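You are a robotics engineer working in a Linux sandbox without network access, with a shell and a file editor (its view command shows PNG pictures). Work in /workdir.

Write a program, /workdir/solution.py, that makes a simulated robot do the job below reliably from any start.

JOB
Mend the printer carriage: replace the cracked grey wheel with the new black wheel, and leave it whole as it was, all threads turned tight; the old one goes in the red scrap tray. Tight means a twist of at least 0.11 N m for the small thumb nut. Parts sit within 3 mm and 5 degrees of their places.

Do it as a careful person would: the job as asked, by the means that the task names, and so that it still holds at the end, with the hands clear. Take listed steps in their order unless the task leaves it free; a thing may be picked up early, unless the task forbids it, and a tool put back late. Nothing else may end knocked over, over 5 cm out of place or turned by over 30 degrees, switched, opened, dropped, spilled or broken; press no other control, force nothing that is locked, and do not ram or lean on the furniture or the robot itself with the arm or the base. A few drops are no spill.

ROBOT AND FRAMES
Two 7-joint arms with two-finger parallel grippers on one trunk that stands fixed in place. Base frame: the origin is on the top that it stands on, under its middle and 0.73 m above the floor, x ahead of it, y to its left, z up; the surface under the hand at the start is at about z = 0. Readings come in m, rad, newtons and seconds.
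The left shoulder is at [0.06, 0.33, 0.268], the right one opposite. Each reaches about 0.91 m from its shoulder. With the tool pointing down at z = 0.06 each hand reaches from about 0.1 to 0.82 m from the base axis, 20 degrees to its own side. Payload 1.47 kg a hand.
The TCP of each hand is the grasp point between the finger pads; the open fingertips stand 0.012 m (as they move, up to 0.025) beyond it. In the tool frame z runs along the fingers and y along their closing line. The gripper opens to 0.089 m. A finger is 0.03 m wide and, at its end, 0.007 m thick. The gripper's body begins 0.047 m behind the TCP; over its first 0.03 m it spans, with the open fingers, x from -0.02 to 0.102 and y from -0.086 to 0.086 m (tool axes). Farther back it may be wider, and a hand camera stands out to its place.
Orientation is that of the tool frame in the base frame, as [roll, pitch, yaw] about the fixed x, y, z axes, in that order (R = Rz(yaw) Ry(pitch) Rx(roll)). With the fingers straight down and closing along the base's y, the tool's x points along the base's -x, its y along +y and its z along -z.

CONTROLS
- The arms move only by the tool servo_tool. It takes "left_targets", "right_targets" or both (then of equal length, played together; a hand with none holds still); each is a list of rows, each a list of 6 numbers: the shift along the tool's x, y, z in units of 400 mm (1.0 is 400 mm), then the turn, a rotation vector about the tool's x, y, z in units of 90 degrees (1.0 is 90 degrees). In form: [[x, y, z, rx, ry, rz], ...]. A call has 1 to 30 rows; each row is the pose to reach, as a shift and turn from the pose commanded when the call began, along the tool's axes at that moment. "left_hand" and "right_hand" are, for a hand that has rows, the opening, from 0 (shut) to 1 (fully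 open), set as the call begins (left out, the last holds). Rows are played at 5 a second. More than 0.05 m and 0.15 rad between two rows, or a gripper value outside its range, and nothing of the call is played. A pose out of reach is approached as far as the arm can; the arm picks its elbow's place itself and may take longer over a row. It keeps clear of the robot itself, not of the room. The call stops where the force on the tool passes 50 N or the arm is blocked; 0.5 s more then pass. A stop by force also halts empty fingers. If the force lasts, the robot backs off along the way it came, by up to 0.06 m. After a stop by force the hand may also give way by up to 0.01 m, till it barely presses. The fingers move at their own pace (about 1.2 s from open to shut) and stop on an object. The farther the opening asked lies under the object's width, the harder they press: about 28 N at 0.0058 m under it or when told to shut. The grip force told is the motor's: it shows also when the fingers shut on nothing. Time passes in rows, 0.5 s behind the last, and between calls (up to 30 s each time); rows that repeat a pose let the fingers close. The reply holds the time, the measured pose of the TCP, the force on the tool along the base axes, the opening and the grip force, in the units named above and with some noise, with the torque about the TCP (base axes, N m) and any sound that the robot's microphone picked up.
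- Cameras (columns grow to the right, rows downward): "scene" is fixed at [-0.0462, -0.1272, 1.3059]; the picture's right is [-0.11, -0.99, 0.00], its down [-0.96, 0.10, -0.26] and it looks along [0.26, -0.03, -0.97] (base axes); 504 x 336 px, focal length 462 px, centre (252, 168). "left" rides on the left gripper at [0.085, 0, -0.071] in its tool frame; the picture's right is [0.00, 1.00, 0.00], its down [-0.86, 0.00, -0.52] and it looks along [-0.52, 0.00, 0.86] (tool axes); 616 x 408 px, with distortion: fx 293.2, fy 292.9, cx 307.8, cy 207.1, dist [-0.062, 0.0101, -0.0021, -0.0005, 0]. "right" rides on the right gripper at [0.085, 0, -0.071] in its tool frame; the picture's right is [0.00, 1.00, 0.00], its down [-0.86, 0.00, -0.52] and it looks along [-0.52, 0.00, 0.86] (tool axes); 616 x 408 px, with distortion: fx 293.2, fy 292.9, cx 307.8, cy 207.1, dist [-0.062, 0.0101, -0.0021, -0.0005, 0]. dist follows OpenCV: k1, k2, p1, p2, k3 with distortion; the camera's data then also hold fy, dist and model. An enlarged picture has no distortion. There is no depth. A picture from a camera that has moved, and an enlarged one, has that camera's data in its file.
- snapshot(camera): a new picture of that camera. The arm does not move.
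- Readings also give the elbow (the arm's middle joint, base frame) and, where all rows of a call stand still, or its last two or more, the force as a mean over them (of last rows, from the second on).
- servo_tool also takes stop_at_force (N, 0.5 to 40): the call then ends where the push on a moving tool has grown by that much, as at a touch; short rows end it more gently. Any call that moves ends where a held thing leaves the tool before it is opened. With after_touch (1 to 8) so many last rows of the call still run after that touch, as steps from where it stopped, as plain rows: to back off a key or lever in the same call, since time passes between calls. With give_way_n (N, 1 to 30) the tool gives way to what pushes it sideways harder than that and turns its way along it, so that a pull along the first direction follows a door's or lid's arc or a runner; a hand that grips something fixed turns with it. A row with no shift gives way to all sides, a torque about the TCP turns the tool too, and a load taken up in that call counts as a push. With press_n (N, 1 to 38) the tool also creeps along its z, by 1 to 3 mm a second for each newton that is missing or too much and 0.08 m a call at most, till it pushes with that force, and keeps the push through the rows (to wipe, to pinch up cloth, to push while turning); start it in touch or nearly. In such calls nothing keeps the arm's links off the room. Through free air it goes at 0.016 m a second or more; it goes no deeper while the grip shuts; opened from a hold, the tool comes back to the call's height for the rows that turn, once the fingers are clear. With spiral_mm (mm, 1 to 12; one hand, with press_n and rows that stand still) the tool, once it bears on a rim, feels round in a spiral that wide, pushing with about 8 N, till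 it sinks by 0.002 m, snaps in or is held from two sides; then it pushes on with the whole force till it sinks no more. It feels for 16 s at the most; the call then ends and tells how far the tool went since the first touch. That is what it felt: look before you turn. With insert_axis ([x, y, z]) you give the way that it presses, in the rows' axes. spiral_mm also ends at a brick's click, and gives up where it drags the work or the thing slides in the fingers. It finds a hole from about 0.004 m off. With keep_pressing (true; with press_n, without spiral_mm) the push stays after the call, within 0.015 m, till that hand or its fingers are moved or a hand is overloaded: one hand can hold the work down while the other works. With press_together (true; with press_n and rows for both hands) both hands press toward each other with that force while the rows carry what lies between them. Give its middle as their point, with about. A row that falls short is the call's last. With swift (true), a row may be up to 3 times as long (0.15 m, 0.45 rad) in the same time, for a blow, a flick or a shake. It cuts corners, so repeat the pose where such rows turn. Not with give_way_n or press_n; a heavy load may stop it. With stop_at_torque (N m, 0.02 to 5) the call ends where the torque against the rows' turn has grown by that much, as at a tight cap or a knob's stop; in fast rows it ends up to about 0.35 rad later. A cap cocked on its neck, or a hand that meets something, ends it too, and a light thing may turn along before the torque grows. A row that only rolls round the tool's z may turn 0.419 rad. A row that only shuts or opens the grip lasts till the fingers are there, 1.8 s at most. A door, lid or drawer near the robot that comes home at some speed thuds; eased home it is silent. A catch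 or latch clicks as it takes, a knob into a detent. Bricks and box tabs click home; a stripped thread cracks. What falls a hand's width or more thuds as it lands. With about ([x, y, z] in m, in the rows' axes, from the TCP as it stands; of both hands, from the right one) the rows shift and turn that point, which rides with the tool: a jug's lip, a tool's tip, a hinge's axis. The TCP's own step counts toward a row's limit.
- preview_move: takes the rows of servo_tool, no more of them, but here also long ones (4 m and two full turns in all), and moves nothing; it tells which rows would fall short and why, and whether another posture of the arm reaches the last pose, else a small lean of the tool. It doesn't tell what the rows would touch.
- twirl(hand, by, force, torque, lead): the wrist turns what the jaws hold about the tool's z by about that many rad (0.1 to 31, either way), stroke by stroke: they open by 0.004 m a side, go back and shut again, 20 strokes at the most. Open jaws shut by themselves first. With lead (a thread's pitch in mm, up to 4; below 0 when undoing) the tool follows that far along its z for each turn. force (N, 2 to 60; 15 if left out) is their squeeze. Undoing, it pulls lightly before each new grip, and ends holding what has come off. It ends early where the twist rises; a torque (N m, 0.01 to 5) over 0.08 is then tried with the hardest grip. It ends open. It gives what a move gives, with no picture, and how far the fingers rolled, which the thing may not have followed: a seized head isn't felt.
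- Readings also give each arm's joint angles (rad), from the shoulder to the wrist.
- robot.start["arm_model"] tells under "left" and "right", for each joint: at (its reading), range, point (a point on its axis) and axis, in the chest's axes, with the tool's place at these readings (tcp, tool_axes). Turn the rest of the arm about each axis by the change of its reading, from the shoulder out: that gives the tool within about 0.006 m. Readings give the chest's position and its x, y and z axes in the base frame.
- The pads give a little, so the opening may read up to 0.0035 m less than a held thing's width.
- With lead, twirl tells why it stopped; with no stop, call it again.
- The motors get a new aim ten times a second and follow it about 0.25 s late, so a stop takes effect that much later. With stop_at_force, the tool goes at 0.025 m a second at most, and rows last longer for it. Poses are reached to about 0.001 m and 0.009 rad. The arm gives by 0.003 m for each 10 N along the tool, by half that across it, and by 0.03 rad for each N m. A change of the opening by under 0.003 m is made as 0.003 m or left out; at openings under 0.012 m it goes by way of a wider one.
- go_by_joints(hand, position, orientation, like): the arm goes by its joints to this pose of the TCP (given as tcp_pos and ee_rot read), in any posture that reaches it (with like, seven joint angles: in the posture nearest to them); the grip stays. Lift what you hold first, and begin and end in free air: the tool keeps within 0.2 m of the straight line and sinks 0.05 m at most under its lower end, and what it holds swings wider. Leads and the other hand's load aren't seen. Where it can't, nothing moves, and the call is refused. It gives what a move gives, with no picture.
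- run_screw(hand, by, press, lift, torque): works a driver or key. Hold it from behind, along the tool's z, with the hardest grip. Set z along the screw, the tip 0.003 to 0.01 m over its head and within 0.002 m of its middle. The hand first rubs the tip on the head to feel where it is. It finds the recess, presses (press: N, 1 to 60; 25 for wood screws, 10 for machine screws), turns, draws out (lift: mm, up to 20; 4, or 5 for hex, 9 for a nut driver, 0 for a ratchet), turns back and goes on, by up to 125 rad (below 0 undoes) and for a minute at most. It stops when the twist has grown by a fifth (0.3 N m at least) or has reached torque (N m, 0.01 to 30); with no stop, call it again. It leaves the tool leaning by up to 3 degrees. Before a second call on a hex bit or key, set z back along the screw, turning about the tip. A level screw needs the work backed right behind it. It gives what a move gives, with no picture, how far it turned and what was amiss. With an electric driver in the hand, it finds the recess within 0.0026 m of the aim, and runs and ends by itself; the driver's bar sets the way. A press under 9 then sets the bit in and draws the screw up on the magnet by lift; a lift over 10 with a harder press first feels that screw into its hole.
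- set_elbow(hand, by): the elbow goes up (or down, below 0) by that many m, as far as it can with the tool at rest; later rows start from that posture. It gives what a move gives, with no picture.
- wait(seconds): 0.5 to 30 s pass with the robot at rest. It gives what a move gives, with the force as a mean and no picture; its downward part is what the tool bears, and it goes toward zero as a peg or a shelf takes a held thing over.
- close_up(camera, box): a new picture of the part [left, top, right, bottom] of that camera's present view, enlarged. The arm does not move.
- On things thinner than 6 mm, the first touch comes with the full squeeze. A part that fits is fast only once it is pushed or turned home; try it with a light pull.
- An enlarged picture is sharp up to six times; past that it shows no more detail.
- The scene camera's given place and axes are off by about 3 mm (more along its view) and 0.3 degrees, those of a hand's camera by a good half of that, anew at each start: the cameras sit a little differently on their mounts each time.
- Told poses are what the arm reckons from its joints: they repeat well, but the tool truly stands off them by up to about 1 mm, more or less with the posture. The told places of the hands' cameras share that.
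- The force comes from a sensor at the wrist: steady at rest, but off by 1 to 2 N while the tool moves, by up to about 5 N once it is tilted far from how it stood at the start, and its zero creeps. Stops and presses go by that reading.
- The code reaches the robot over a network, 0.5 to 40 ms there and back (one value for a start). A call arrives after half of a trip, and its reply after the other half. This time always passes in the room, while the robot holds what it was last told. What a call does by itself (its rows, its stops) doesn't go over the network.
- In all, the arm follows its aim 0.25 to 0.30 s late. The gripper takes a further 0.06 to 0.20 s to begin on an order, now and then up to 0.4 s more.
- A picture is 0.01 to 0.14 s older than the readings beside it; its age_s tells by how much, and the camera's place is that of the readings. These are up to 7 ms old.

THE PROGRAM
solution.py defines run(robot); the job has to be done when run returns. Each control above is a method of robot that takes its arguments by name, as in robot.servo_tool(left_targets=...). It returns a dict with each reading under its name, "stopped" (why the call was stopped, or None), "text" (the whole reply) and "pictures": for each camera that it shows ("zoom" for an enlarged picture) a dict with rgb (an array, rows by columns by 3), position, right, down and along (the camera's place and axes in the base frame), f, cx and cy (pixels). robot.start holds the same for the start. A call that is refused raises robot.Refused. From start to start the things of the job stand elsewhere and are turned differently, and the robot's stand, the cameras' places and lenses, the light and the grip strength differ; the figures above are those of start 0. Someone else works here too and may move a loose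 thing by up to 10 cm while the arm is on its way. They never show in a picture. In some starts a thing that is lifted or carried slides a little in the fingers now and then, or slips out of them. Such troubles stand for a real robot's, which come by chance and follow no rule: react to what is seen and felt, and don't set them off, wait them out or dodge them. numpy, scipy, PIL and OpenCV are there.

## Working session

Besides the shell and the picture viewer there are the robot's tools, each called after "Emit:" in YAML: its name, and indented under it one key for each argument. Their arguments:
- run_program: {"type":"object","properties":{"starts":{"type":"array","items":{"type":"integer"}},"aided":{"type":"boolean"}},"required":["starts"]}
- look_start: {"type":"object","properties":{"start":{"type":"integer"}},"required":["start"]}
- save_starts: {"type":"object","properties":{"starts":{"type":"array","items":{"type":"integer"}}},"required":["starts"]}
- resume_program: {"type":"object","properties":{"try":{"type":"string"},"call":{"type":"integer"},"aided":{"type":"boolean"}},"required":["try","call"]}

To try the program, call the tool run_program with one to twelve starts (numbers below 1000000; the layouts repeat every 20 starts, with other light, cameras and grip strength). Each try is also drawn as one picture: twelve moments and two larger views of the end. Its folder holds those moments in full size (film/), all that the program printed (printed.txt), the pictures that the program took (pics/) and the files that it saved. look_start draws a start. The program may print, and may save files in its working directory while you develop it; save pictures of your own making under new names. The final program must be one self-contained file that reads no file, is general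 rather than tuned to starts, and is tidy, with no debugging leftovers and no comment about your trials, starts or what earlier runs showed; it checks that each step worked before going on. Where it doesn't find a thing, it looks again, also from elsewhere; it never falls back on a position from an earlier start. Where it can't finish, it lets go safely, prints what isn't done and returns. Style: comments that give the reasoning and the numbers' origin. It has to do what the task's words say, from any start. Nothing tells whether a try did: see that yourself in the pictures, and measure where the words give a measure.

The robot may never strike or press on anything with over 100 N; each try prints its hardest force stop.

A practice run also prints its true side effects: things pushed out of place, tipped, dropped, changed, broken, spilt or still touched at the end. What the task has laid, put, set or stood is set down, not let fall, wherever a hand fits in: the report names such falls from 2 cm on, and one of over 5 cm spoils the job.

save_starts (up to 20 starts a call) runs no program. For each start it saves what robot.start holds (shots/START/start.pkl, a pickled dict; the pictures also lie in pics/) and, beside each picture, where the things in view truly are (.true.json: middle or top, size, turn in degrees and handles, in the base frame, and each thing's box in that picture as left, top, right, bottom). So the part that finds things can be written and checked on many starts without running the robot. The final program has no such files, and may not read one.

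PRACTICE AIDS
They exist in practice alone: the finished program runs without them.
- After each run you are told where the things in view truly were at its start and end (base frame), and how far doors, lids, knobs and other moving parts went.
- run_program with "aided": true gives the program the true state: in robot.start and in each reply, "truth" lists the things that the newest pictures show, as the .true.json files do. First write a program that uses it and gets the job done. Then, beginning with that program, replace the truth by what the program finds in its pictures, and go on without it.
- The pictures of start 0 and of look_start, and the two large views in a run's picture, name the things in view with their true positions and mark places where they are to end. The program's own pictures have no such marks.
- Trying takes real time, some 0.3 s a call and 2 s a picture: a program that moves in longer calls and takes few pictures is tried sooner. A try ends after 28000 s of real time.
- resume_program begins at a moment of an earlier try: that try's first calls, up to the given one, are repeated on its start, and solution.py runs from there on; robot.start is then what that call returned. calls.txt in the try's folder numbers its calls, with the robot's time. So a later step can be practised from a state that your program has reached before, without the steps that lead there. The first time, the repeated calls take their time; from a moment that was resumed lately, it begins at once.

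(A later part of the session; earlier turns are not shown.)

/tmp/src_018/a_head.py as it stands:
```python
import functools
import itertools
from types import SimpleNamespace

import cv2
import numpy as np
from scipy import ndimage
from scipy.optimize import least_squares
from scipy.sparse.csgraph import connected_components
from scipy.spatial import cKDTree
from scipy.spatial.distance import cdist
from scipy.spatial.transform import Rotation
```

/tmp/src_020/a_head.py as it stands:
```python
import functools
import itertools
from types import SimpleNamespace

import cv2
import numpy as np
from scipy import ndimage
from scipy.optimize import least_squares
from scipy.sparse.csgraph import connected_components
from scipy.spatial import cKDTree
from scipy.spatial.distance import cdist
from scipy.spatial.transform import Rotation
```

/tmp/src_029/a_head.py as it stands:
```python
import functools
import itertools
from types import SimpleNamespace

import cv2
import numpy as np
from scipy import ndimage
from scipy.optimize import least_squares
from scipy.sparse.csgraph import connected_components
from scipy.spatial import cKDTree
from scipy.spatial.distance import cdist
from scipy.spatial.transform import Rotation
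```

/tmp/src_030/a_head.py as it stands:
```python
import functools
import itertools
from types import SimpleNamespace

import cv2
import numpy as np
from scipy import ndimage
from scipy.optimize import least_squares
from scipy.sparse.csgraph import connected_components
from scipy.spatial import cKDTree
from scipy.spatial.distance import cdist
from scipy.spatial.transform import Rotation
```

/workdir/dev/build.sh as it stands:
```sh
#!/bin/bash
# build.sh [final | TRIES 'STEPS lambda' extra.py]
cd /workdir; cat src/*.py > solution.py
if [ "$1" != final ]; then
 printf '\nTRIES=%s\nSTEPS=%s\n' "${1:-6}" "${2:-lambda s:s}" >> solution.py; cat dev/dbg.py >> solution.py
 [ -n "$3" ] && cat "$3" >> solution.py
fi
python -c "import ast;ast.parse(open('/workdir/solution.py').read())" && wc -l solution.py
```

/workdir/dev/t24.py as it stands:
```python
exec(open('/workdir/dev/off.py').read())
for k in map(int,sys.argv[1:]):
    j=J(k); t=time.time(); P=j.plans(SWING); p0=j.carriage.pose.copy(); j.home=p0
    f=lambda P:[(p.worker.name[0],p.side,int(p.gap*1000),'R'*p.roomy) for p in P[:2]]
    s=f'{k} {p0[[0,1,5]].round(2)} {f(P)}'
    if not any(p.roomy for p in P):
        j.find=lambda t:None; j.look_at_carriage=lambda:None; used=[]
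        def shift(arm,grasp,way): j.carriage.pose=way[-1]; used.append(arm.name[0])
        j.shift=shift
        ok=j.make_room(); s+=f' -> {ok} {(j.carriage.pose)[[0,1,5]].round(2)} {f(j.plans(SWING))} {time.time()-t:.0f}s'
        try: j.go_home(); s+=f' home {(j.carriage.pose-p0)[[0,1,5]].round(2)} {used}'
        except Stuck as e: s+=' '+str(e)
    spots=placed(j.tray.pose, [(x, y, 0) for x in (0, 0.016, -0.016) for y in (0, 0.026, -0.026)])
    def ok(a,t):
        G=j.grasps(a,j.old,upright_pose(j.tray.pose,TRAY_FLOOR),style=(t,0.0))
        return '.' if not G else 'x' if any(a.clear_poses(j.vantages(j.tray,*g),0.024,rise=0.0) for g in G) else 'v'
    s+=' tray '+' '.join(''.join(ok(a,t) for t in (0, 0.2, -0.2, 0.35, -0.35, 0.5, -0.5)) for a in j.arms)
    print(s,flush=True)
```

```bash
cd /workdir; cat src/j_job.py
```

```text
# ----------------------------------------------------------------------------
# The job. Each step begins from the state that the bench is in, so a step that failed can be run again.
# ----------------------------------------------------------------------------

RUN_GRIP, RUN_OPEN = 0.020, 0.028  # short jaw moves for running a nut; they still squeeze it with 20 N
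RUN_SINK = 0.0004  # aiming this much low keeps the joints' steps from lifting the carriage by its nut
TIGHT = 0.165  # N m: half as much again as the 0.11 asked for


class Job(Bench):
    def __init__(self, robot):
        super().__init__(robot)
        self.worker = None   # the arm that takes the carriage apart
        self.holding = None  # the plan by which the other arm is at the carriage
        self.home = None     # where the carriage stood before it was touched
        self.cramped = []    # poses at which the hands lacked room for it
        self.loose, self.tight = [], []

    def steps(self):
        """(what it is for, how it is done), in the order of the leaflet's assembly, backward and then forward."""
        steps = [("find the carriage, the new wheel and the tray", self.find_all), ("break the nuts loose", self.loosen)]
        steps += [(f"take off the {part.name}", functools.partial(self.take_off, part)) for part in (*self.nuts, self.plate)]
        steps += [("tell the cracked wheel from the others", self.pick_out_old), ("scrap the cracked wheel", self.scrap)]
        steps += [(f"put on the {part.name}", functools.partial(self.put_on, part)) for part in (self.new, self.plate, *self.nuts)]
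        return steps + [("turn the nuts tight", self.tighten), ("put the carriage back in its place", self.go_home),
                        ("see that the cracked wheel is in the tray", self.scrap)]

    def find_all(self):
        for arm in self.arms:
            arm.move(at(arm.position, max(arm.position[2], HIGH_Z)))
        for _ in range(3):
            self.survey()
            if not self.missing():
                return
        raise Stuck(f"the {self.missing()[0].name} is nowhere to be seen")

    # ---- picking up and setting down

    def grasps(self, arm, thing, pose, sides=(1, -1), style=UPRIGHT, rise=0.045):
        """The clear tool poses for taking a thing at a pose; its neighbours on the carriage leave room all round."""
        if thing is self.plate:  # the fingers can only move away from where its limbs meet
            sides = [side for side in sides if side * style[1] >= 0]
        skip = [thing, self.carriage] if pose[2] > 0.04 else [thing]
        # The plate's better side comes first: with its bar toward the camera, all three holes are in view.
        return [tool for side in sides[:1 if thing.round else 2] for tool in arm.clear_poses(
            [tool_pose(p, thing.grasp(side, style)) for p in thing.spun(pose)], thing.opening, skip, rise)]

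    def grab(self, thing, pose):
        arm = self.arm
        arm.grip(thing.width - SQUEEZE)
        if not -0.004 < arm.width - thing.width < 0.003:
            raise Stuck(f"the fingers didn't shut on the {thing.name}")
        arm.span = thing.width
        # The jaws have drawn it to their middle.
        origin, axes = grasp_of(pose, arm.position, arm.frame)
        arm.carry(thing, arm.load_pose((origin - [0, (origin + axes @ thing.pinch)[1], 0], axes)))

    def pick_up(self, thing, arm, sides=(1, -1), style=UPRIGHT):
        """Picks a thing up from the table. Tells whether the hand had room for that."""
        def poses():
            return self.grasps(arm, thing, thing.pose, sides, style)

        if not poses():
            return False
        self.employ(arm)
        try:
            position, frame = self.approach(thing, poses, thing.opening)
            self.come_down(position, frame, thing, 0.035)
        except Cramped:
            self.let_go()
            return False
        self.grab(thing, thing.pose)
        arm.move(position + 0.01 * UP - 0.03 * frame[:, 2])
        return True

    def pick_up_anyhow(self, thing, arms):
        """Picks a thing up in the plainest grasp that is clear."""
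        self.room.allow_for(placed(thing.pose, thing.pinch), thing.width / 2)
        try:
            for pinch, style, arm in itertools.product(thing.pinches(), STYLES, arms):
                thing.pinch_at(*pinch)
                if self.pick_up(thing, arm, style=style):
                    return
        finally:
            thing.pinch_at(*thing.usual_pinch)
        if thing.gap_to(placed(self.carriage.pose, self.carriage.corners(5))).min() < 0.03:
            self.make_room(thing)
        raise Stuck(f"neither hand gets at the {thing.name}")

    def take(self, thing, arm, sides, style):
        """Picks a thing up in a certain grasp; by way of a better place if it lies awkwardly for that."""
        for _ in range(3):
            if self.pick_up(thing, arm, sides, style):
                return
            self.pick_up_anyhow(thing, (arm, arm.other))
            self.park(arm, sides, style)
        raise Stuck(f"the {arm.name} hand doesn't get at the {thing.name}")

    def turn_over(self, part, arm):
        """Turns a part that lies wrong about the jaws' closing line, till it topples the rest of the way by itself.

        At the table the hand can lean from -40 degrees, where its camera gets low, to 65; 0.02 m higher, to 75.
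        """
        if part is self.plate:  # 115 degrees stand it on its bar's edge, well past its tipping point
            take, side, leave, beside = (np.radians(-40), -0.008), 1, (np.radians(75), 0.0), (0, 0.018, 0.02)
        else:                   # 75 degrees bring a disc from its top onto its side, and from there onto its foot
            take, side, leave, beside = (np.radians(-10), -0.009), -1, (np.radians(65), -0.009), (0, 0, 0)
        self.take(part, arm, (-1,), take)
        part.lay("on its side" if part.round else "upright")
        origin, axes = part.grasp(side, leave)
        arm.grasp = origin - axes @ beside, axes  # where it will come to lie
        self.park(arm, *([] if part.lying == "upright" else [(-1,), take]), look=False)
        self.let_go()
        self.inspect(part, upright_pose(part.pose, 0.0, part.pose[5]))

    def fetch(self, thing, arm, sides=(1, -1)):
        """Gets a thing from the table into an arm's upright hand, the right way up; unless it is back on its stud."""
        for _ in range(6):
            self.find(thing)
            if thing.foot is not None:
                return
            if thing.lying == "upright":
                return self.take(thing, arm, sides, UPRIGHT)
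            self.turn_over(thing, arm)
        raise Stuck(f"the {thing.name} won't lie the right way up")

    def lower(self, margin, level):
        """Lowers the load from about `margin` over a level till it bears there; lets go, and draws back."""
        arm, part = self.arm, self.arm.load
        if not arm.feel_down(margin + 0.012):
            raise Stuck(f"there is nothing to bear the {part.name}")
        pose, arm.load = arm.load_pose(), None
        part.pose = upright_pose(pose, np.clip(pose[2], level - 0.0015, level + 0.0015), pose[5])
        arm.grip(part.opening)
        arm.shift(-0.04 * arm.frame[:, 2])

    def park(self, taker=None, sides=(1, -1), style=UPRIGHT, look=True):
        """Sets the load down on bare table near the carriage, where `taker` can pick it up again."""
        arm, part = self.arm, self.arm.load
        middle = (part.corners().min(0) + part.corners().max(0)) / 2 * [1, 1, 0]
        radius = np.linalg.norm((part.corners() - middle)[:, :2], axis=1).max()
        spots = np.array([(x, y, 0.008) for x in np.arange(0.12, 0.6, 0.02) for y in np.arange(-0.44, 0.45, 0.02)])
        # The open fingers reach 0.032 m from their middle, and need to pass by the neighbours.
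        spots = spots[(self.room.gap_to(spots) > radius + 0.032) & ~on_robot(spots[:, :2], self.feet, radius + 0.12)]
        # The carriage may yet swing round and creep: its corners then sweep 0.08 m from its middle.
        near = arm.position if self.carriage.pose is None else placed(self.carriage.pose, at(DECK_MIDDLE, 0))
        away = np.linalg.norm(spots[:, :2] - near[:2], axis=1)
        # Within 0.26 m of a column, a hand that rises from the table comes up under that arm's shoulder.
        awkward = 0.3 * ramp(cdist(spots[:, :2], self.feet).min(1), 0.26, 0.14) + 0.5 * np.abs(spots[:, 0] - OPEN_MIDDLE[0])
        spots = spots[np.argsort(away + awkward + (away < 0.08 + radius + 0.032))]

        def goals():
            for spot in spots:
                poses = [upright_pose(spot - rot_z(yaw) @ middle, 0.0, yaw) for yaw in ALL_ROUND]
                for position, frame in arm.clear_poses([tool_pose(p, arm.grasp) for p in poses], part.opening)[:8]:
                    pose = upright_pose(position + frame @ arm.grasp[0], 0.0, yaw_of(frame @ arm.grasp[1]))
                    if self.grasps(taker or arm, part, pose, sides, style):
                        yield position + 0.035 * UP, frame

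        if not arm.travel(itertools.islice(goals(), 60)):
            raise Stuck(f"there is no free place for the {part.name}")
        # It may have slid or turned in the fingers; once that is seen, it can be levelled and brought nearer.
        place = arm.load_pose()
        margin = 0.004 + 2 * arm.doubt if look and self.see_in_hand() else 0.015
        arm.move(*tool_pose(upright_pose(place, margin, arm.load_pose()[5]), arm.grasp), stop_at_force=6)
        self.lower(margin, 0.0)

    def put_down(self):
        for arm in (arm for arm in self.arms if arm.load):
            self.employ(arm)
            self.park()

    # ---- the carriage as a whole

    def carrying_holds(self, pose):
        """The (arm, grasp) that get at the carriage at a pose: upright ones and the nearer arm first.

        Close to a shoulder the hand has to lean. It may do so far over the carriage's low front; over its back,
        0.2 rad leave 0.007 m between the gripper's body and the nuts.
        """
        carriage, holds = self.carriage, []
        arms = sorted(self.arms, key=lambda arm: -arm.side * pose[1])
        for lean, side, arm in itertools.product(((0, 0), (0.2, 0), (-0.2, 0), (0.35, 0), (0.52, -0.006)), (1, -1), arms):
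            grasp = carriage.grasp(side, side * np.array(lean))
            if arm.clear_poses([tool_pose(pose, grasp)], FULL_OPEN, [carriage], 0.07):
                holds.append((arm, grasp))
        return holds

    def route(self, start, target, holds):
        """(which of the holds, poses) for carrying the carriage low over the table, or None."""
        carriage = self.carriage
        change = np.r_[(target - start)[:2], 0, 0, 0, wrap(target[5] - start[5])]
        across = np.array([-change[1], change[0], 0, 0, 0, 0])
        for bend in (0, 1, -1, 2, -2) if np.linalg.norm(across) > 0.06 else (0,):  # straight, else in a bow
            way = [start + k * change + bend * k * (1 - k) * across for k in np.linspace(0, 1, 9)]
            gaps = [self.room.gap_to(placed(pose, carriage.corners(5)), [carriage]).min() for pose in way]
            if min(gaps) < min(0.01, gaps[0], max(gaps[-1], 0)) - 0.002:
                continue
            for index, (arm, grasp) in enumerate(holds):
                poses = [tool_pose(pose, grasp) for pose in way]
                if all(arm.clear_poses([pose], FULL_OPEN, [carriage], 0.07) for pose in poses[::-1]):
                    if np.ptp([arm.kinematics.inverse(*pose)[6] for pose in poses]) < np.pi:
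                        return index, way
        return None

    def shift(self, arm, grasp, way):
        """Carries the carriage along a route, 0.004 m over the table."""
        carriage = self.carriage
        self.employ(arm)
        position, frame = self.approach(carriage, lambda: [tool_pose(carriage.pose, grasp)], FULL_OPEN)
        if not same_place(carriage.pose, way[0], 0.015, 0.15):
            raise Stuck("the carriage was moved")
        self.home = carriage.pose if self.home is None else self.home
        self.come_down(position, frame, carriage, 0.06)
        self.grab(carriage, carriage.pose)
        stops = [arm.aim, (position + 0.004 * UP, frame)]
        stops += [tool_pose(upright_pose(pose, arm.table_z + 0.004, pose[5]), arm.grasp) for pose in way[1:]]
        if arm.follow([pose for a, b in zip(stops, stops[1:]) for pose in line(*a, *b, 0.01)], stop_at_force=8):
            raise Stuck("the carriage met something")
        self.let_go()

    def carry_to(self, targets, suits=lambda pose: True):
        """Shifts the carriage to the first of some poses that suits and has a route. Tells whether there was one."""
        holds = self.carrying_holds(self.carriage.pose)
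        for target in itertools.takewhile(lambda _: holds, targets):
            while (route := self.route(self.carriage.pose, target, holds)) and suits(target):
                index, way = route
                try:
                    self.shift(*holds.pop(index), way)
                    self.look_at_carriage()
                    return True
                except Cramped:
                    self.let_go()
        return False

    def free_poses(self):
        """Other poses at which the carriage would stand clear of everything, the nearest first."""
        return [pose for pose in nearby_poses(self.carriage.pose, 0.05, 0.5) if not on_robot(pose[None, :2], self.feet, 0.15)[0]
                and self.room.gap_to(placed(pose, self.carriage.corners(5)), [self.carriage]).min() > 0.015]

    def go_home(self):
        """Back to where it stood, or as near as the things round that place allow."""
        self.look_at_carriage()
        near = [self.home] + [pose for pose in nearby_poses(self.home, 0.015, 0.17) if same_place(pose, self.home, 0.03, 0.36)]
        if not same_place(self.carriage.pose, self.home, 0.015, 0.2) and not self.carry_to(near):
            # No one hold does for both ends, so it goes by way of a pose at which the hand can take it anew.
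            if self.carry_to(self.free_poses()[:100], lambda pose: self.route(pose, self.home, self.carrying_holds(pose))):
                self.carry_to(near)
        if not same_place(self.carriage.pose, self.home, 0.04, 0.45):
            raise Stuck("the carriage isn't back in its place")

    def plans(self, swing):
        """Plans for holding the carriage, roomy ones first. An arm that gets at the wheel and the tray is the better worker."""
        plans = []
        for arm in self.arms:
            bonus = 0.002 * arm.calibrated + 0.002 * sum(
                arm.kinematics.inverse(at(thing.pose, GRIP_RISE), tool_frame(0)) is not None
                for thing in (self.new, self.tray) if thing.pose is not None)
            plans += [(plan.merit + bonus + plan.roomy, plan) for plan in plan_holds(arm, self.carriage, self.carriage.pose, swing)]
        return [plan for _, plan in sorted(plans, key=lambda item: -item[0])]
< truncated lines 262-304 >
...der.grip(width - SQUEEZE)
        if not -0.004 < holder.width - width < 0.003:
            raise Stuck("the fingers didn't shut on the deck")

    def let_go(self):
        """Brings the hands clear: empty jaws open and draw back, and a hand at the deck goes to rest."""
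        arm, holder = self.arm, self.holding and self.holding.worker.other
        if holder:
            holder.grip(FULL_OPEN)
        if arm.load is self.carriage:
            arm.feel_down(0.008)
            pose, arm.load = arm.load_pose(), None
            self.carriage.pose = upright_pose(pose, arm.table_z, pose[5])
        if arm.position[2] < CARRY_Z - 0.01:
            if not arm.load and arm.width < FULL_OPEN - 0.002:
                arm.grip(arm.width + 0.012 if arm.width > 0.04 else max(arm.width, 0.034))
            arm.shift(-0.02 * arm.frame[:, 2])
            arm.move(at(arm.position, max(arm.position[2], CARRY_Z)))
        if holder:
            holder.other.rest()
            holder.move(*holder.kinematics.forward(self.holding.before)[:2], step=0.012)
            self.holding = None
            self.employ(holder.other)

    # ---- nuts

    def over_nut(self, nut, roll):
        """The pose for wrenching a nut, `roll` from the middle of the room that the holding hand leaves."""
        def poses():
            yaw = self.carriage.pose[5] + self.holding.yaws[nut.stud] - roll
            return [(self.on_stud(nut)[:3] + GRIP_RISE * UP, tool_frame(yaw))]

        return self.approach(self.carriage, poses, NUT_OPEN)

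    def loosen(self):
        self.hold(SWING)
        for nut in (nut for nut in self.nuts if nut not in self.loose):
            position, frame = self.over_nut(nut, WRENCH_ROLL / 2)
            self.come_down(position, frame, self.carriage)
            for _ in range(4):
                self.arm.twirl(-0.5, 60, 0.5)
                self.arm.settle(position, frame, NUT_OPEN)
                # The fingers may have slipped round a nut that stayed tight; a loose one turns with 0.02 N m.
                self.arm.grip(RUN_GRIP)
                stiff = self.arm.roll(-0.5, step=0.1, stop_at_torque=0.06)
                self.arm.grip(NUT_OPEN)
                if not stiff:
                    self.loose.append(nut)
                    break
                self.arm.settle(position, frame)
            else:
                raise Stuck(f"the {nut.name} doesn't come loose")
        self.let_go()

    def tighten(self):
        self.hold()
        for nut in (nut for nut in self.nuts if nut not in self.tight):
            position, frame = self.over_nut(nut, -WRENCH_ROLL / 2)
            self.come_down(position, frame, self.carriage)
            for _ in range(16):  # over a turn, in case the running ended early
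                if "rose to the torque asked for" in self.arm.twirl(0.5, 15, TIGHT):
                    self.tight.append(nut)
                    break
                self.arm.settle(position, frame, NUT_OPEN)
            else:
                raise Stuck(f"the {nut.name} doesn't get tight")
        self.let_go()

    def free_rolls(self, nut, seed=None):
        """The working arm's stances over a nut, and the first and last of those that it can roll through."""
        stances, other = rolled_stances(self.arm.kinematics, self.on_stud(nut, 0), seed), self.arm.other.stance()
        first, last = free_stroke([min(self.room.gap(s, [self.carriage]), s.gap_to_arm(other)) for s in stances])
        if ROLLS[last] - ROLLS[first] < 1.0:
            raise Cramped(f"there is no room to turn the {nut.name}")
        return stances, first, last

    def mid_stroke(self, nut, foot):
        """Tool poses on a nut, from the middle of its free roll outward."""
        stances, first, last = self.free_rolls(nut)
        order = sorted(range(first, last + 1, 3), key=lambda k: abs(2 * k - first - last))
        return [(self.on_stud(nut, foot)[:3] + GRIP_RISE * UP, stances[k].frame) for k in order]

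    def run_nut(self, nut, angle, sink, step=0.4, **options):
        """Runs the nut between the jaws along its thread, in strokes as long as the wrist allows; ends gripping it.

        Each stroke aims `sink` lower than the thread would lead it. Tells whether one was stopped.
        """
        arm, sense = self.arm, np.sign(angle)
        _, first, last = self.free_rolls(nut, arm.joints)
        now, (begin, end) = arm.joints[6] * arm.kinematics.roll_sense, ROLLS[[first, last]][::int(sense)]
        angle, pressed = abs(angle), 0.0
        while angle > 0.05:
            if (end - now) * sense < min(angle, 0.5):
                back = min(abs(end - begin), angle) - (end - now) * sense
                if arm.roll(-sense * back, RUN_OPEN, -pressed):
                    raise Stuck(f"the {arm.name} hand met something")
                now, pressed = now - sense * back, 0.0
            turn = min(angle, (end - now) * sense, 25 * step)
            if arm.roll(sense * turn, RUN_GRIP, sink - pressed, LEAD, step, **options):
                return True
            now, angle, pressed = now + sense * turn, angle - turn, sink
            nut.foot = float(np.clip(nut.foot - sense * turn * LEAD, NUT_SEAT, NUT_FREE))
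        return False

    def unscrew(self, nut):
        arm = self.arm
        position, frame = self.approach(self.carriage, lambda: self.mid_stroke(nut, nut.foot), NUT_OPEN)
        self.come_down(position, frame, self.carriage)
        empty, angle = arm.bearing(), (NUT_FREE - nut.foot) / LEAD + 3.0
        for _ in range(4):
            if self.run_nut(nut, -angle, RUN_SINK):
                raise Stuck(f"the {arm.name} hand met something")
            # Pulled up, a nut that is still on its thread tips the 3 N carriage; a free one weighs 0.4 N.
            arm.rows([[0, 0, -0.002, 0, 0, 0]])
            free = arm.bearing() > empty - 1.1
            if free:
                self.grab(nut, upright_pose(arm.position, arm.position[2] - GRIP_RISE))
                return self.draw_off(empty)
            arm.rows([[0, 0, 0.0016, 0, 0, 0]])
            angle = 2 * np.pi
        raise Stuck(f"the {nut.name} doesn't come off its thread")

    def screw_down(self, nut):
        """Runs a nut down till it is snug. The jaws are round it."""
        # Where the thread takes hold is known to 2 rad or so; from there on, slow rows keep the late stop small.
        self.run_nut(nut, (nut.foot - NUT_SEAT) / LEAD - 3.0, RUN_SINK) if nut.foot > NUT_SEAT + 3.5 * LEAD else None
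        self.run_nut(nut, 12.0, 0.0012, 0.1, stop_at_torque=0.04)
        self.arm.grip(NUT_OPEN)

    # ---- parts off and on

    def draw_off(self, empty):
        """Lifts the load off its stud, and makes sure that the carriage stays behind."""
        arm = self.arm
        start, rise = arm.aim[0], STUD_TOP + 0.006 - arm.load_pose()[2]
        for up in (0.004, rise):
            arm.move(start + up * UP, step=0.004)
            if arm.bearing() < empty - 1.6:
                part, foot = arm.load, arm.load_pose()[2] - up
                arm.move(start, step=0.002)
                arm.load, part.foot = None, foot
                raise Stuck(f"the {part.name} takes the carriage with it")
        arm.move(at(start, CARRY_Z))

    def lift_off(self, part):
        """Takes a part off the carriage, if it is on."""
        self.employ(self.worker)
        self.find(part)
        if part.foot is not None and part in self.nuts:
            self.unscrew(part)
        elif part.foot is not None:
            position, frame = self.approach(self.carriage, lambda: self.grasps(self.arm, part, self.on_stud(part)), part.opening)
            self.come_down(position, frame, self.carriage, 0.045)
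            empty = self.arm.bearing()
            self.grab(part, self.on_stud(part))
            self.draw_off(empty)

    def take_off(self, part):
        self.lift_off(part)
        if self.arm.load:
            self.park()

    def pick_out_old(self):
        """The grey tyre is the lightest of the three."""
        self.look_at_carriage()
        view = self.arm.close_up(self.carriage.model, self.carriage.pose, 0.004)
        shades = [tyre_shade(view, upright_pose(spot, spot[2])) for spot in placed(self.carriage.pose, np.c_[STUDS, [WHEEL_SEAT] * 3])]
        if max(shades) < 1.3 * np.median(shades):
            self.arm.roll(-np.copysign(1.2, self.arm.joints[6] * self.arm.kinematics.roll_sense))
            raise Stuck("no wheel looks greyer than the others")
        self.old.stud = self.new.stud = int(np.argmax(shades))

    def in_tray(self):
        """Looks whether the old wheel lies in the tray."""
        if self.old.pose is None or self.old.pose[2] < TRAY_FLOOR / 2 or not self.hover(self.old.pose, 0.16):
            return False
        self.see(self.old, self.old.pose)
        if self.old.pose is None:
            self.tray.pose, self.tray.last_seen = None, self.old.last_seen  # it may have been moved with the tray
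            self.find(self.tray)
            self.find(self.old)
        return self.old.pose is not None and self.old.pose[2] > TRAY_FLOOR / 2

    def scrap(self):
        def poses(arm):
            """Over the tray's middle. Close to a shoulder the hand has to lean, and sets the wheel down edge first."""
            middle = upright_pose(self.tray.pose, TRAY_FLOOR)
            for tilt in (0, 0.2, -0.2, 0.35, -0.35, 0.5, -0.5):
                yield from self.grasps(arm, self.old, middle, style=(tilt, 0.0), rise=0.13)

        if self.old.foot is not None or self.old in self.missing():
            self.lift_off(self.old)
        if self.in_tray():
            return
        self.find(self.tray)
        arm = next((arm for arm in (self.arm, self.arm.other) if any(poses(arm))), self.arm)
        if self.arm.load and arm is not self.arm:
            self.park(arm)
        if not arm.load:
            self.fetch(self.old, arm)
        position, frame = self.approach(self.tray, lambda: poses(arm), self.old.opening)
        self.come_down(position + 0.014 * UP, frame, self.tray, 0.03)
        self.lower(0.014, TRAY_FLOOR)
        if not self.in_tray():
            raise Stuck("the grey wheel isn't in the tray")

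    def thread_on(self, part, foot):
        """Lowers the load over its stud till it bears at this height. The jaws stay shut."""
        arm = self.arm

        def poses():
            if part in self.nuts:
                return self.mid_stroke(part, foot)
            targets = [tool_pose(pose, arm.grasp) for pose in part.spun(self.on_stud(part, foot))]
            return arm.clear_poses(targets, part.opening, [self.carriage])

        _, frame = self.approach(self.carriage, poses, part.opening)
        yaw = yaw_of(frame @ arm.grasp[1]) if part.round else self.carriage.pose[5]
        self.come_down(*tool_pose(upright_pose(self.on_stud(part, 0), STUD_TOP + 0.012, yaw), arm.grasp), self.carriage, 0.0)
        if not self.see_in_hand():
            raise Stuck(f"the {part.name} sits askew in the fingers")
        yaw = arm.load_pose()[5] if part.round else yaw
        above = self.on_stud(part, STUD_TOP + 0.002)
        # The chamfers find a stud from 0.001 m off; if it bears on the stud's end instead, try a ring of that size.
        for nudge in [np.zeros(3)] + [0.0012 * rot_z(k * np.pi / 3)[:, 0] for k in (0, 3, 1, 4, 2, 5)]:
            position, frame = tool_pose(upright_pose(above[:3] + nudge, above[2], yaw), arm.grasp)
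            arm.settle(position, frame, stop_at_force=6)
            for force in (4.0, 10.0):
                height = arm.load_pose()[2] - self.carriage.pose[2]
                arm.feel_down(height - foot + 0.002, force)
                height = arm.load_pose()[2] - self.carriage.pose[2]
                if height < foot + 0.0018:
                    arm.load, part.foot = None, foot
                    return
                if height > STUD_TOP - 0.002:
                    break
            arm.move(position, frame, step=0.004)
        raise Stuck(f"the {part.name} doesn't go over its stud")

    def put_on(self, part):
        arm, is_nut = self.worker, part in self.nuts
        if part.foot is not None and not is_nut:  # it has stuck on its way down
            self.lift_off(part)
        if part.foot is None:
            self.find(self.carriage)
            sides = [side for side in (1, -1) if self.grasps(arm, part, self.on_stud(part, part.seat), [side])]
            self.fetch(part, arm, sides or (1, -1))
        self.employ(arm)
        if arm.load:
            self.thread_on(part, NUT_FREE if is_nut else part.seat)
            origin, axes = arm.grasp
            # A nut that isn't on the wrist's axis would be dragged round in a circle; grip it anew.
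            if not is_nut or np.hypot(*origin[:2]) > 0.0008 or axes[2, 2] > -0.9995:
                arm.grip(part.opening)
                if is_nut:
                    arm.settle(self.on_stud(part)[:3] + GRIP_RISE * UP, tool_frame(yaw_of(arm.frame)), stop_at_force=8)
        elif is_nut:
            self.come_down(*self.approach(self.carriage, lambda: self.mid_stroke(part, part.foot), NUT_OPEN), self.carriage)
        if is_nut:
            self.screw_down(part)
        self.let_go()
        self.look_at_carriage()
        self.see_on_stud(part)
        if part.foot is None or part.foot > part.seat + (0.0015 if is_nut else 0.0025):
            part.last_seen = self.on_stud(part, 0)[:2]
            raise Stuck(f"the {part.name} isn't down on its seat")
        part.foot = part.seat

    # ---- the whole

    def attempt(self, step, tries=9):
        """Runs a step; after a mishap, clears the hands and runs it again."""
        cramped = False
        for tried in range(tries):
            try:
                if tried:
                    self.let_go()
                    self.put_down()
                if tried in (2, 5):
                    self.survey()  # a shadow may have passed for an obstacle
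                if cramped and len(self.tight) < len(self.nuts):
                    self.make_room()
                return step()
            except Stuck as trouble:
                print(f"Mishap: {trouble}.")
                cramped = isinstance(trouble, Cramped)
                if tried == tries - 1:
                    raise

    def clear_away(self):
        """Sets down what is held and brings both arms to rest, as far as that can be done."""
        for action in (self.let_go, self.put_down, self.let_go, self.arm.rest, self.arm.other.rest):
            try:
                action()
            except Stuck as trouble:
                print(f"While clearing away: {trouble}.")


def run(robot):
    job = Job(robot)
    steps = job.steps()
    for done, (_, step) in enumerate(steps):
        try:
            job.attempt(step)
        except Stuck:
            print("Not done: " + "; ".join(purpose for purpose, _ in steps[done:]) + ".")
            break
    else:
        print("The new wheel is on, the nuts are tight, and the old wheel is in the tray.")
    job.clear_away()
```

```bash
cd /workdir; sed -n 260,306p src/j_job.py; cat dev/dbg.py; cat dev/st.py
```

```text
            plans += [(plan.merit + bonus + plan.roomy, plan) for plan in plan_holds(arm, self.carriage, self.carriage.pose, swing)]
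        return [plan for _, plan in sorted(plans, key=lambda item: -item[0])]

    def make_room(self, beside=None):
        """Shifts the carriage to the nearest place that is as roomy as can be had, and clear of a thing beside it."""
        carriage, arms = self.carriage, [self.worker] if self.worker else self.arms

        def suits(pose):
            return any(plan.roomy or not swing for arm in arms for plan in plan_holds(arm, carriage, pose, swing))

        self.find(carriage)
        self.cramped.append(carriage.pose)
        poses = [pose for pose in self.free_poses() if not any(same_place(pose, tight, 0.04, 0.4) for tight in self.cramped)
                 and not (beside and beside.gap_to(placed(pose, carriage.corners(5))).min() < 0.04)]
        for swing in (SWING, 0.05, 0.0):
            open_poses = (pose for pose in poses if any(room_to_swing(arm, carriage, pose, swing) for arm in arms))
            if self.carry_to(itertools.islice(open_poses, 60), suits):
                return

    def hold(self, swing=0.0):
        """One hand pinches the deck: alone, the carriage spins at 0.05 N m, well under what a tight nut takes."""
        self.look_at_carriage()
        plans = self.plans(swing)
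        if not any(plan.roomy for plan in plans):
            self.make_room()
            plans = self.plans(swing)
        planned = self.carriage.pose
        for plan in plans:
            worker, holder = plan.worker, plan.worker.other
            self.employ(worker)
            self.calibrate()
            holder.grip(FULL_OPEN)
            if worker.rest() and holder.jump([stops[::-1] + [plan.before] for stops in holder.stops_above(plan.before)]):
                break
        else:
            raise Cramped("no hand has a clear way to hold the carriage")
        self.holding, self.worker = plan, worker
        self.over_nut(self.nuts[0], 0.0)
        if not same_place(self.carriage.pose, planned, 0.008, 0.08):
            raise Stuck("the carriage was moved")
        self.home = self.carriage.pose if self.home is None else self.home
        position, frame, width = hold_pose(self.carriage.pose, plan.side, plan.slope)
        holder.settle(backed_off(position, frame), frame, stop_at_force=8)
        holder.settle(position, frame, stop_at_force=6)
        holder.grip(width - SQUEEZE)
        if not -0.004 < holder.width - width < 0.003:
            raise Stuck("the fingers didn't shut on the deck")

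# ======== development wrapper ========
import time as _time, traceback as _tb
_log=open('log.txt','w',buffering=1); _t0=_time.time(); _S={'clock':0,'n':0,'depth':0,'truth':None}
np.set_printoptions(suppress=True,linewidth=200,precision=4)
def L(*a): print(f"{_S['n']} {_S['clock']:.0f} {_time.time()-_t0:.0f}|"+' '*_S['depth'],*a,file=_log)
def _f(x):
    if isinstance(x,(Thing,Arm)): return x.name
    if isinstance(x,np.ndarray): return str(x.round(4)) if x.ndim==1 else f'<yaw {np.degrees(yaw_of(x)):.0f} z {x[:,2].round(2)}>' if x.shape==(3,3) else '<arr>'
    if isinstance(x,(float,np.floating)): return f'{x:.4f}'
    if isinstance(x,tuple): return '('+', '.join(map(_f,x))+')'
    if isinstance(x,list): return f'<{len(x)}>'
    if isinstance(x,(int,str,bool,np.bool_)) or x is None: return str(x)[:20]
    return '.'
def _trace(cls,name,m='>'):
    f=getattr(cls,name)
    def g(self,*a,**k):
        L(m,name,getattr(self,'name',''),*map(_f,a)); _S['depth']+=1
        try:
            r=f(self,*a,**k)
            if r is not None and not isinstance(r,View): L('=' if m=='>' else '~',_f(r))
            return r
        except Stuck as e:
            if not hasattr(e,'told'): L('!!',e); e.told=1
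            raise
        finally: _S['depth']-=1
    setattr(cls,name,g)
for n in 'find_all survey try_places find see see_on_stud see_in_hand approach come_down calibrate grab pick_up fetch lower park shift go_home turn_over take pick_up_anyhow inspect make_room carry_to hold let_go loosen tighten run_nut unscrew screw_down draw_off lift_off take_off pick_out_old in_tray scrap thread_on put_on'.split():
    if hasattr(Job,n): _trace(Job,n)
for n in 'travel jump'.split(): _trace(Arm,n,'~')
_call=Arm.call
def call(self,control,**k):
    t=_time.time(); _S['n']+=1; r=_call(self,control,**k); _S['clock']=r.get('clock',_S['clock']); h=self.name
    if control in('snapshot','close_up'):
        tr=[(x['name'].split()[-1][:2] if 'grey' not in x['name'] else 'GW')+' '+','.join(str(round(v*1000)) for v in x.get('centre',x.get('top')))+f"/{x.get('yaw',0):.0f}"+(f"/t{x['tilt']}" if x.get('tilt') else '') for x in r.get('truth',[]) if any(w in x['name'] for w in('head','nut','wheel','back plate','tray'))]
        L('@',control[:4],h[0],' '.join(tr))
    else:
        ex=[l for l in r['text'].split('\n') if not l.startswith(('left_','right_','chest','clock')) and 'joints allow' not in l]
        o={a:(round(b,3) if isinstance(b,float) else b) for a,b in k.items() if 'targets' not in a and a not in('position','orientation','like','hand')}
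        if h+'_targets' in k: o['n']=len(k[h+'_targets'])
        c=lambda v,m=1,d=1:','.join(f'{x*m:.{d}f}' for x in v)
        L('#',control[:2],h[0],' '.join(f'{a.split("_")[-1]}={b}' for a,b in o.items()),'P',c(r[h+'_tcp_pos'],1000),f'{np.degrees(yaw_of(self.frame)):.0f}','F',c(r.get(h+'_mean force',r[h+'_wrist_force'])),'T',r[h+'_torque'][2],'w',r[h+'_width'],' '.join(ex)[:300],'|J',c(r[h+'_joint angles'],1,2))
    return r
Arm.call=call
_fit=fit
def fit(view,model,pose,free,reach=0.0,turn=0.0):
    p,s=_fit(view,model,pose,free,reach,turn); L('fit',','.join(f'{x*1000:.1f}' for x in p[:3]),f'{np.degrees(p[5]):.1f}','d',','.join(f'{x*1000:.1f}' for x in p-pose),f's {s:.2f}'); return p,s
_cal=calibrate
def calibrate(v,m,p):
    e,q=_cal(v,m,p); L('calib',(e*1000).round(2),q.round(4)); return e,q
_ts=tyre_shade
def tyre_shade(v,p):
    s=_ts(v,p); L('shade',round(s,2)); return s
_plans=Job.plans
def plans(self,swing):
    P=_plans(self,swing); L('plans',self.carriage.pose.round(3),[(p.worker.name[0],p.side,int(np.degrees(p.slope)+.5),round(float(p.gap)*1000),'R'*p.roomy) for p in P[:6]]); return P
Job.plans=plans
_att=Job.attempt
import pickle as _pk
def _save(j):
    T=j.things; ix=lambda x,l:None if x is None else l.index(x)
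    st={k:v for k,v in j.arm.robot.start.items() if k not in('pictures','truth')}; st['pictures']=getattr(j,'_pics',None) or {h:dict(j.arm.robot.start['pictures'][h],rgb=None) for h in('left','right')}
    _pk.dump(dict(start=getattr(j,'_start',st),things=[{k:v for k,v in t.__dict__.items() if k in('pose','foot','last_seen','stud','lying')} for t in T],
      arms=[dict(mount_error=a.mount_error,table_z=a.table_z,calibrated=a.calibrated,aim=a.aim,grasp=a.grasp,load=ix(a.load,T)) for a in j.arms],
      H=j.room.heights,bare=j.bare,boards=[b.__dict__ for b in j.boards],surveys=j.surveys,arm=ix(j.arm,j.arms),worker=ix(j.worker,j.arms),home=j.home,
      loose=[ix(n,T) for n in j.loose],tight=[ix(n,T) for n in j.tight],step=_S.get('step',0),n=_S['n']),open(f"ck{_S['n']}.pkl",'wb'))
def _restore(robot,S):
    st=dict(S['start']); st['pictures']={h:dict(p,rgb=np.zeros((408,616,3),np.uint8)) for h,p in st['pictures'].items()}
    j=Job(SimpleNamespace(start=st)); j._start=S['start']; j._pics=S['start']['pictures']; T=j.things
    for t,d in zip(T,S['things']): t.__dict__.update(d)
    for a,d in zip(j.arms,S['arms']): a.__dict__.update(d); a.robot=robot; a.load=None if d['load'] is None else T[d['load']]
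    j.arm.readings.update(robot.start); j.bare,j.surveys,j.home=S['bare'],S['surveys'],S['home']; j.boards=[]
    for d in S['boards']: x=Board.__new__(Board); x.__dict__.update(d); j.boards.append(x)
    j.set_room(S['H']); j.arm=j.arms[S['arm']]; j.worker=None if S['worker'] is None else j.arms[S['worker']]
    j.loose,j.tight=[T[i] for i in S['loose']],[T[i] for i in S['tight']]; _S['n'],_S['step']=S['n'],S['step']
    return j
def attempt(self,step,tries=TRIES):
    _save(self); r=_att(self,step,tries); _S['step']=_S.get('step',0)+1; return r
Job.attempt=attempt
_steps=Job.steps
Job.steps=lambda self:STEPS(_steps(self))
_run=run
def run(robot):
    try:
        if 'CK' in globals():
            import base64,zlib; S=_pk.loads(zlib.decompress(base64.b64decode(CK))); j=_restore(robot,S)
            if 'experiment' in globals(): experiment(j)
            else:
                try:
                    for _,step in j.steps()[S['step']:]: j.attempt(step)
                except Stuck as e: print('Not done',e)
                j.clear_away()
        else: _run(robot)
    except Exception: L(_tb.format_exc()); print(_tb.format_exc()[-500:])
    print(f"calls {_S['n']} clock {_S['clock']} real {_time.time()-_t0:.0f}")
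import glob,re,sys
for f in sorted(sum((glob.glob(f'/workdir/runs/{a}*/log.txt') for a in sys.argv[1:]),[])):
    out=[];cur=None;tw=[];mode=None
    for l in open(f):
        if '> thread_on' in l: cur=[re.search(r'thread_on +(\w+ \w+)',l)[1].split()[-1][0],0]; out.append(cur)
        elif cur and 'force=4.0' in l: cur[1]+=1
        elif re.search(r'> (let_go|screw_down)',l): cur=None
        if '> tighten' in l: mode='t'
        if mode and '> come_down' in l: tw.append(0)
        if mode and '# tw' in l: tw[-1]+=1
    print(f[14:26],' '.join(f'{a}{b}' for a,b in out),'| twirls',tw)
```

```bash
cd /workdir; cat src/d_parts.py; nproc; free -g
```

```text
# ----------------------------------------------------------------------------
# The parts. Sizes are in m, measured in close-ups. The carriage's frame has its origin under the
# stud at the foot of the T-shaped back plate, x along the T's bar and y toward that bar.
# A pose is (x, y, z, lean about x, lean about y, yaw).
# ----------------------------------------------------------------------------

STUDS = np.array([[0.0, 0.0], [-0.028, 0.043], [0.028, 0.043]])
STUD_RADIUS, STUD_TOP = 0.0025, 0.088
DECK_MIDDLE, DECK_HALF, DECK_Z = np.array([0.0, 0.0217]), np.array([0.040, 0.0317]), 0.044
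WHEEL_RADIUS, WHEEL_HEIGHT, WHEEL_SEAT = 0.012, 0.010, 0.054
PLATE_WIDTH, PLATE_HEIGHT, PLATE_SEAT = 0.017, 0.012, 0.064
PLATE_OUTLINE = np.array([[-0.0085, -0.0085], [0.0085, -0.0085], [0.0085, 0.0345], [0.037, 0.0345],
                          [0.037, 0.0515], [-0.037, 0.0515], [-0.037, 0.0345], [-0.0085, 0.0345]])
NUT_RADIUS, NUT_HEIGHT, NUT_SEAT = 0.011, 0.014, 0.0767
BOSS_RADIUS, BOSS_HEIGHT = 0.0075, 0.004  # a nut stands on a boss, and the plate on three as high
PITCH, THREAD = 0.0008, 12 * np.pi  # M5; the nut comes free after six turns
LEAD = PITCH / (2 * np.pi)
NUT_FREE = NUT_SEAT + LEAD * THREAD
TRAY_HALF, TRAY_HEIGHT, TRAY_FLOOR = np.array([0.040, 0.050]), 0.024, 0.004
TIP_ABOVE = 0.003  # fingertips end this far over a part's underside, clear of what it rests on
ALL_ROUND = np.radians(np.arange(0, 360, 15))

# Styles of grasp: the hand's tilt, and where the part sits along the 0.03 m wide pads. A part that lies close
# to something is taken with the pads' edge. Leaning by 10 degrees takes the hand's body off a wall that the part
# touches; leaning farther, under an overhang, leaves only the pads' lower corners to grip with.
UPRIGHT = (0.0, 0.0)
STYLES = [(0.0, 0.01), (0.0, -0.01), UPRIGHT] + [(t, 0.01 * np.sign(t)) for t in np.radians([10, -10])]
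STYLES += [(t, -0.013 * np.sign(t)) for t in np.radians([15, -15, 25, -25, 35, -35])]


def turned(pose):
    return rot([pose[3], pose[4], 0.0]) @ rot_z(pose[5])


def upright_pose(xy, z=0.0, yaw=0.0):
    return np.array([xy[0], xy[1], z, 0.0, 0.0, yaw])


def placed(pose, local):
    """Points of a thing's own frame in the base's."""
    return pose[:3] + np.asarray(local) @ turned(pose).T


def tool_pose(pose, grasp):
    """Where the tool is when a part that it holds in this grasp (origin and axes in the tool frame) has this pose."""
    origin, axes = grasp
    frame = turned(pose) @ axes.T
    return pose[:3] - frame @ origin, frame


def grasp_of(pose, position, frame):
    return (pose[:3] - position) @ frame, frame.T @ turned(pose)


def same_place(a, b, distance, angle):
    return np.linalg.norm(a[:2] - b[:2]) < distance and abs(wrap(a[5] - b[5])) < angle


class Thing:
    """One of the job's things: the boxes that it fills, its outline, and where and how wide it is pinched."""

    def __init__(self, name, kind, shapes, width=0.0, pinch=(0, 0, TIP_ABOVE), seat=0.0, stud=0):
        self.name, self.kind, self.shapes, self.usual_pinch = name, kind, shapes, (pinch, width, 0.0)
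        self.seat, self.stud = seat, stud   # its place on the carriage
        self.foot = None                    # its height on the carriage, while it is on
        self.pose = self.last_seen = None   # its pose while it stands by itself and is known; else where to look
        self.lay("upright")
        self.pinch_at(*self.usual_pinch)

    def lay(self, lying):
        """Takes on the boxes and the outline that it has when it lies that way. On its side, its top faces -y."""
        blocks, self.model = self.shapes[lying]
        self.lying, self.blocks = lying, np.array(blocks, float)
        self.round = (self.kind == "nut" or "wheel" in self.kind) and lying != "on its side"

    def pinch_at(self, pinch, width, turn):
        """Sets where the fingertips go, how wide it is there, and how far the closing line is turned from its x."""
        self.pinch, self.width, self.pinch_turn = np.array(pinch, float), width, turn
        self.opening = min(width + 0.012, FULL_OPEN)

    def pinches(self):
        """The usual one, and those across it: a disc on its side by its faces, the plate by an end of its bar."""
        if self.lying == "on its side":
            return [self.usual_pinch, (self.usual_pinch[0], np.ptp(self.corners()[:, 1]), np.pi / 2)]
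        ends = (1, -1) if self.kind == "plate" else ()
        return [self.usual_pinch] + [((0.026 * end, STUDS[1, 1], TIP_ABOVE), PLATE_WIDTH, end * np.pi / 2) for end in ends]

    def corners(self, ticks=2):
        """The corners of its boxes; with more ticks, also points between them."""
        return np.array([point for low, high in self.blocks for point in itertools.product(*np.linspace(low, high, ticks).T)])

    def gap_to(self, points):
        local = (points - self.pose[:3]) @ turned(self.pose)
        return np.min([box_gap(local, low, high) for low, high in self.blocks], axis=0)

    def grasp(self, side=1, style=UPRIGHT):
        """The camera to one side of the closing line or the other, and the fingers' lowest corners at its pinch."""
        tilt, along_pads = style
        frame = tool_frame(side * np.pi / 2 + self.pinch_turn, tilt)
        tips = self.pinch + (0.015 * abs(np.sin(tilt)) + along_pads * np.sin(tilt)) * UP
        if self.lying == "upside down" or tilt * along_pads > 0:  # its wide part is lower, or the pads' edge higher
            tips -= TIP_ABOVE / 2 * UP
        return np.array([along_pads, 0, tip_length(self.width)]) - tips @ frame, frame.T

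    def spun(self, pose):
        """The poses that look the same."""
        return [np.r_[pose[:5], yaw] for yaw in ALL_ROUND] if self.round else [pose]
2
               total        used        free      shared  buff/cache   available
Mem:               3           0           3           0           0           3
Swap:              0           0           0
```

```bash
cd /workdir; python - <<'E'
p='src/a_head.py'
s=open(p).read()
doc='''"""Mends the printer carriage: the cracked grey wheel is changed for the new black one.

The carriage stands loose on the table with three upright studs. Each bears a wheel; a T-shaped back plate lies
over the wheels, and two thumb nuts clamp it. One hand holds the carriage while the other breaks the nuts loose.
That hand then takes off nuts and plate, sets the grey wheel in the tray, puts the rest on again with the new
wheel, and turns the nuts tight. If the hands lack room where the carriage stands, it is shifted for the work and
put back at the end.

Nothing is known of the layout beforehand. The hand cameras survey the table, which gives a height map for
keeping clear of the room and a first guess of where each thing is. Outlines of the parts are then fitted to
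close-ups, again just before each grasp and after each placing, since things may slip or be moved.

Lengths are in m, angles in rad, forces in N, and places in the base frame unless something else is said.
"""
'''
open(p,'w').write(doc+s)
E
dev/build.sh 9 'lambda s:s'; (time timeout 550 python dev/t24.py 4 11 16 6) 2>&1 | tail -30
```

```text
2396 solution.py
4 [ 0.25 -0.3   5.99] [('l', 1, 4, '')] -> None [ 0.3  -0.2   5.99] [('r', 0, 10, 'R'), ('r', 0, 10, '')] 9s home [0. 0. 0.] ['l', 'l'] tray xxxxxxx xxxxxxx
11 [ 0.15  0.   -1.57] [('l', 3, 7, ''), ('r', 3, 6, '')] -> None [ 0.2   0.01 -2.07] [('r', 3, 6, 'R'), ('r', 3, 6, 'R')] 13s home [ 0. -0.  0.] ['l', 'l'] tray xxxxxxx xxxxxxx
16 [0.21 0.16 3.91] [] -> None [0.26 0.16 3.91] [('l', 2, 10, 'R'), ('l', 2, 10, 'R')] 14s home [0. 0. 0.] ['l', 'l'] tray xxxxxxx xxxxxxx
6 [ 0.33 -0.16  4.41] [('r', 1, 8, ''), ('r', 1, 8, '')] -> None [ 0.28 -0.11  4.41] [('l', 1, 7, 'R'), ('r', 0, 10, 'R')] 7s home [0. 0. 0.] ['r', 'r'] tray xxxx.xx xxxxxxx

real	0m52.924s
user	0m52.948s
sys	0m0.155s
```

```bash
cd /workdir; head -16 solution.py; wc -l solution.py; tail -3 solution.py; ls runs | tail -3; rm -rf /tmp/src_031; cp -r src /tmp/src_031
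```

```text
"""Mends the printer carriage: the cracked grey wheel is changed for the new black one.

The carriage stands loose on the table with three upright studs. Each bears a wheel; a T-shaped back plate lies
over the wheels, and two thumb nuts clamp it. One hand holds the carriage while the other breaks the nuts loose.
That hand then takes off nuts and plate, sets the grey wheel in the tray, puts the rest on again with the new
wheel, and turns the nuts tight. If the hands lack room where the carriage stands, it is shifted for the work and
put back at the end.

Nothing is known of the layout beforehand. The hand cameras survey the table, which gives a height map for
keeping clear of the room and a first guess of where each thing is. Outlines of the parts are then fitted to
close-ups, again just before each grasp and after each placing, since things may slip or be moved.

Lengths are in m, angles in rad, forces in N, and places in the base frame unless something else is said.
"""
import functools
import itertools
2396 solution.py
        else: _run(robot)
    except Exception: L(_tb.format_exc()); print(_tb.format_exc()[-500:])
    print(f"calls {_S['n']} clock {_S['clock']} real {_time.time()-_t0:.0f}")
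030_start50
030_start57
030_start58
```

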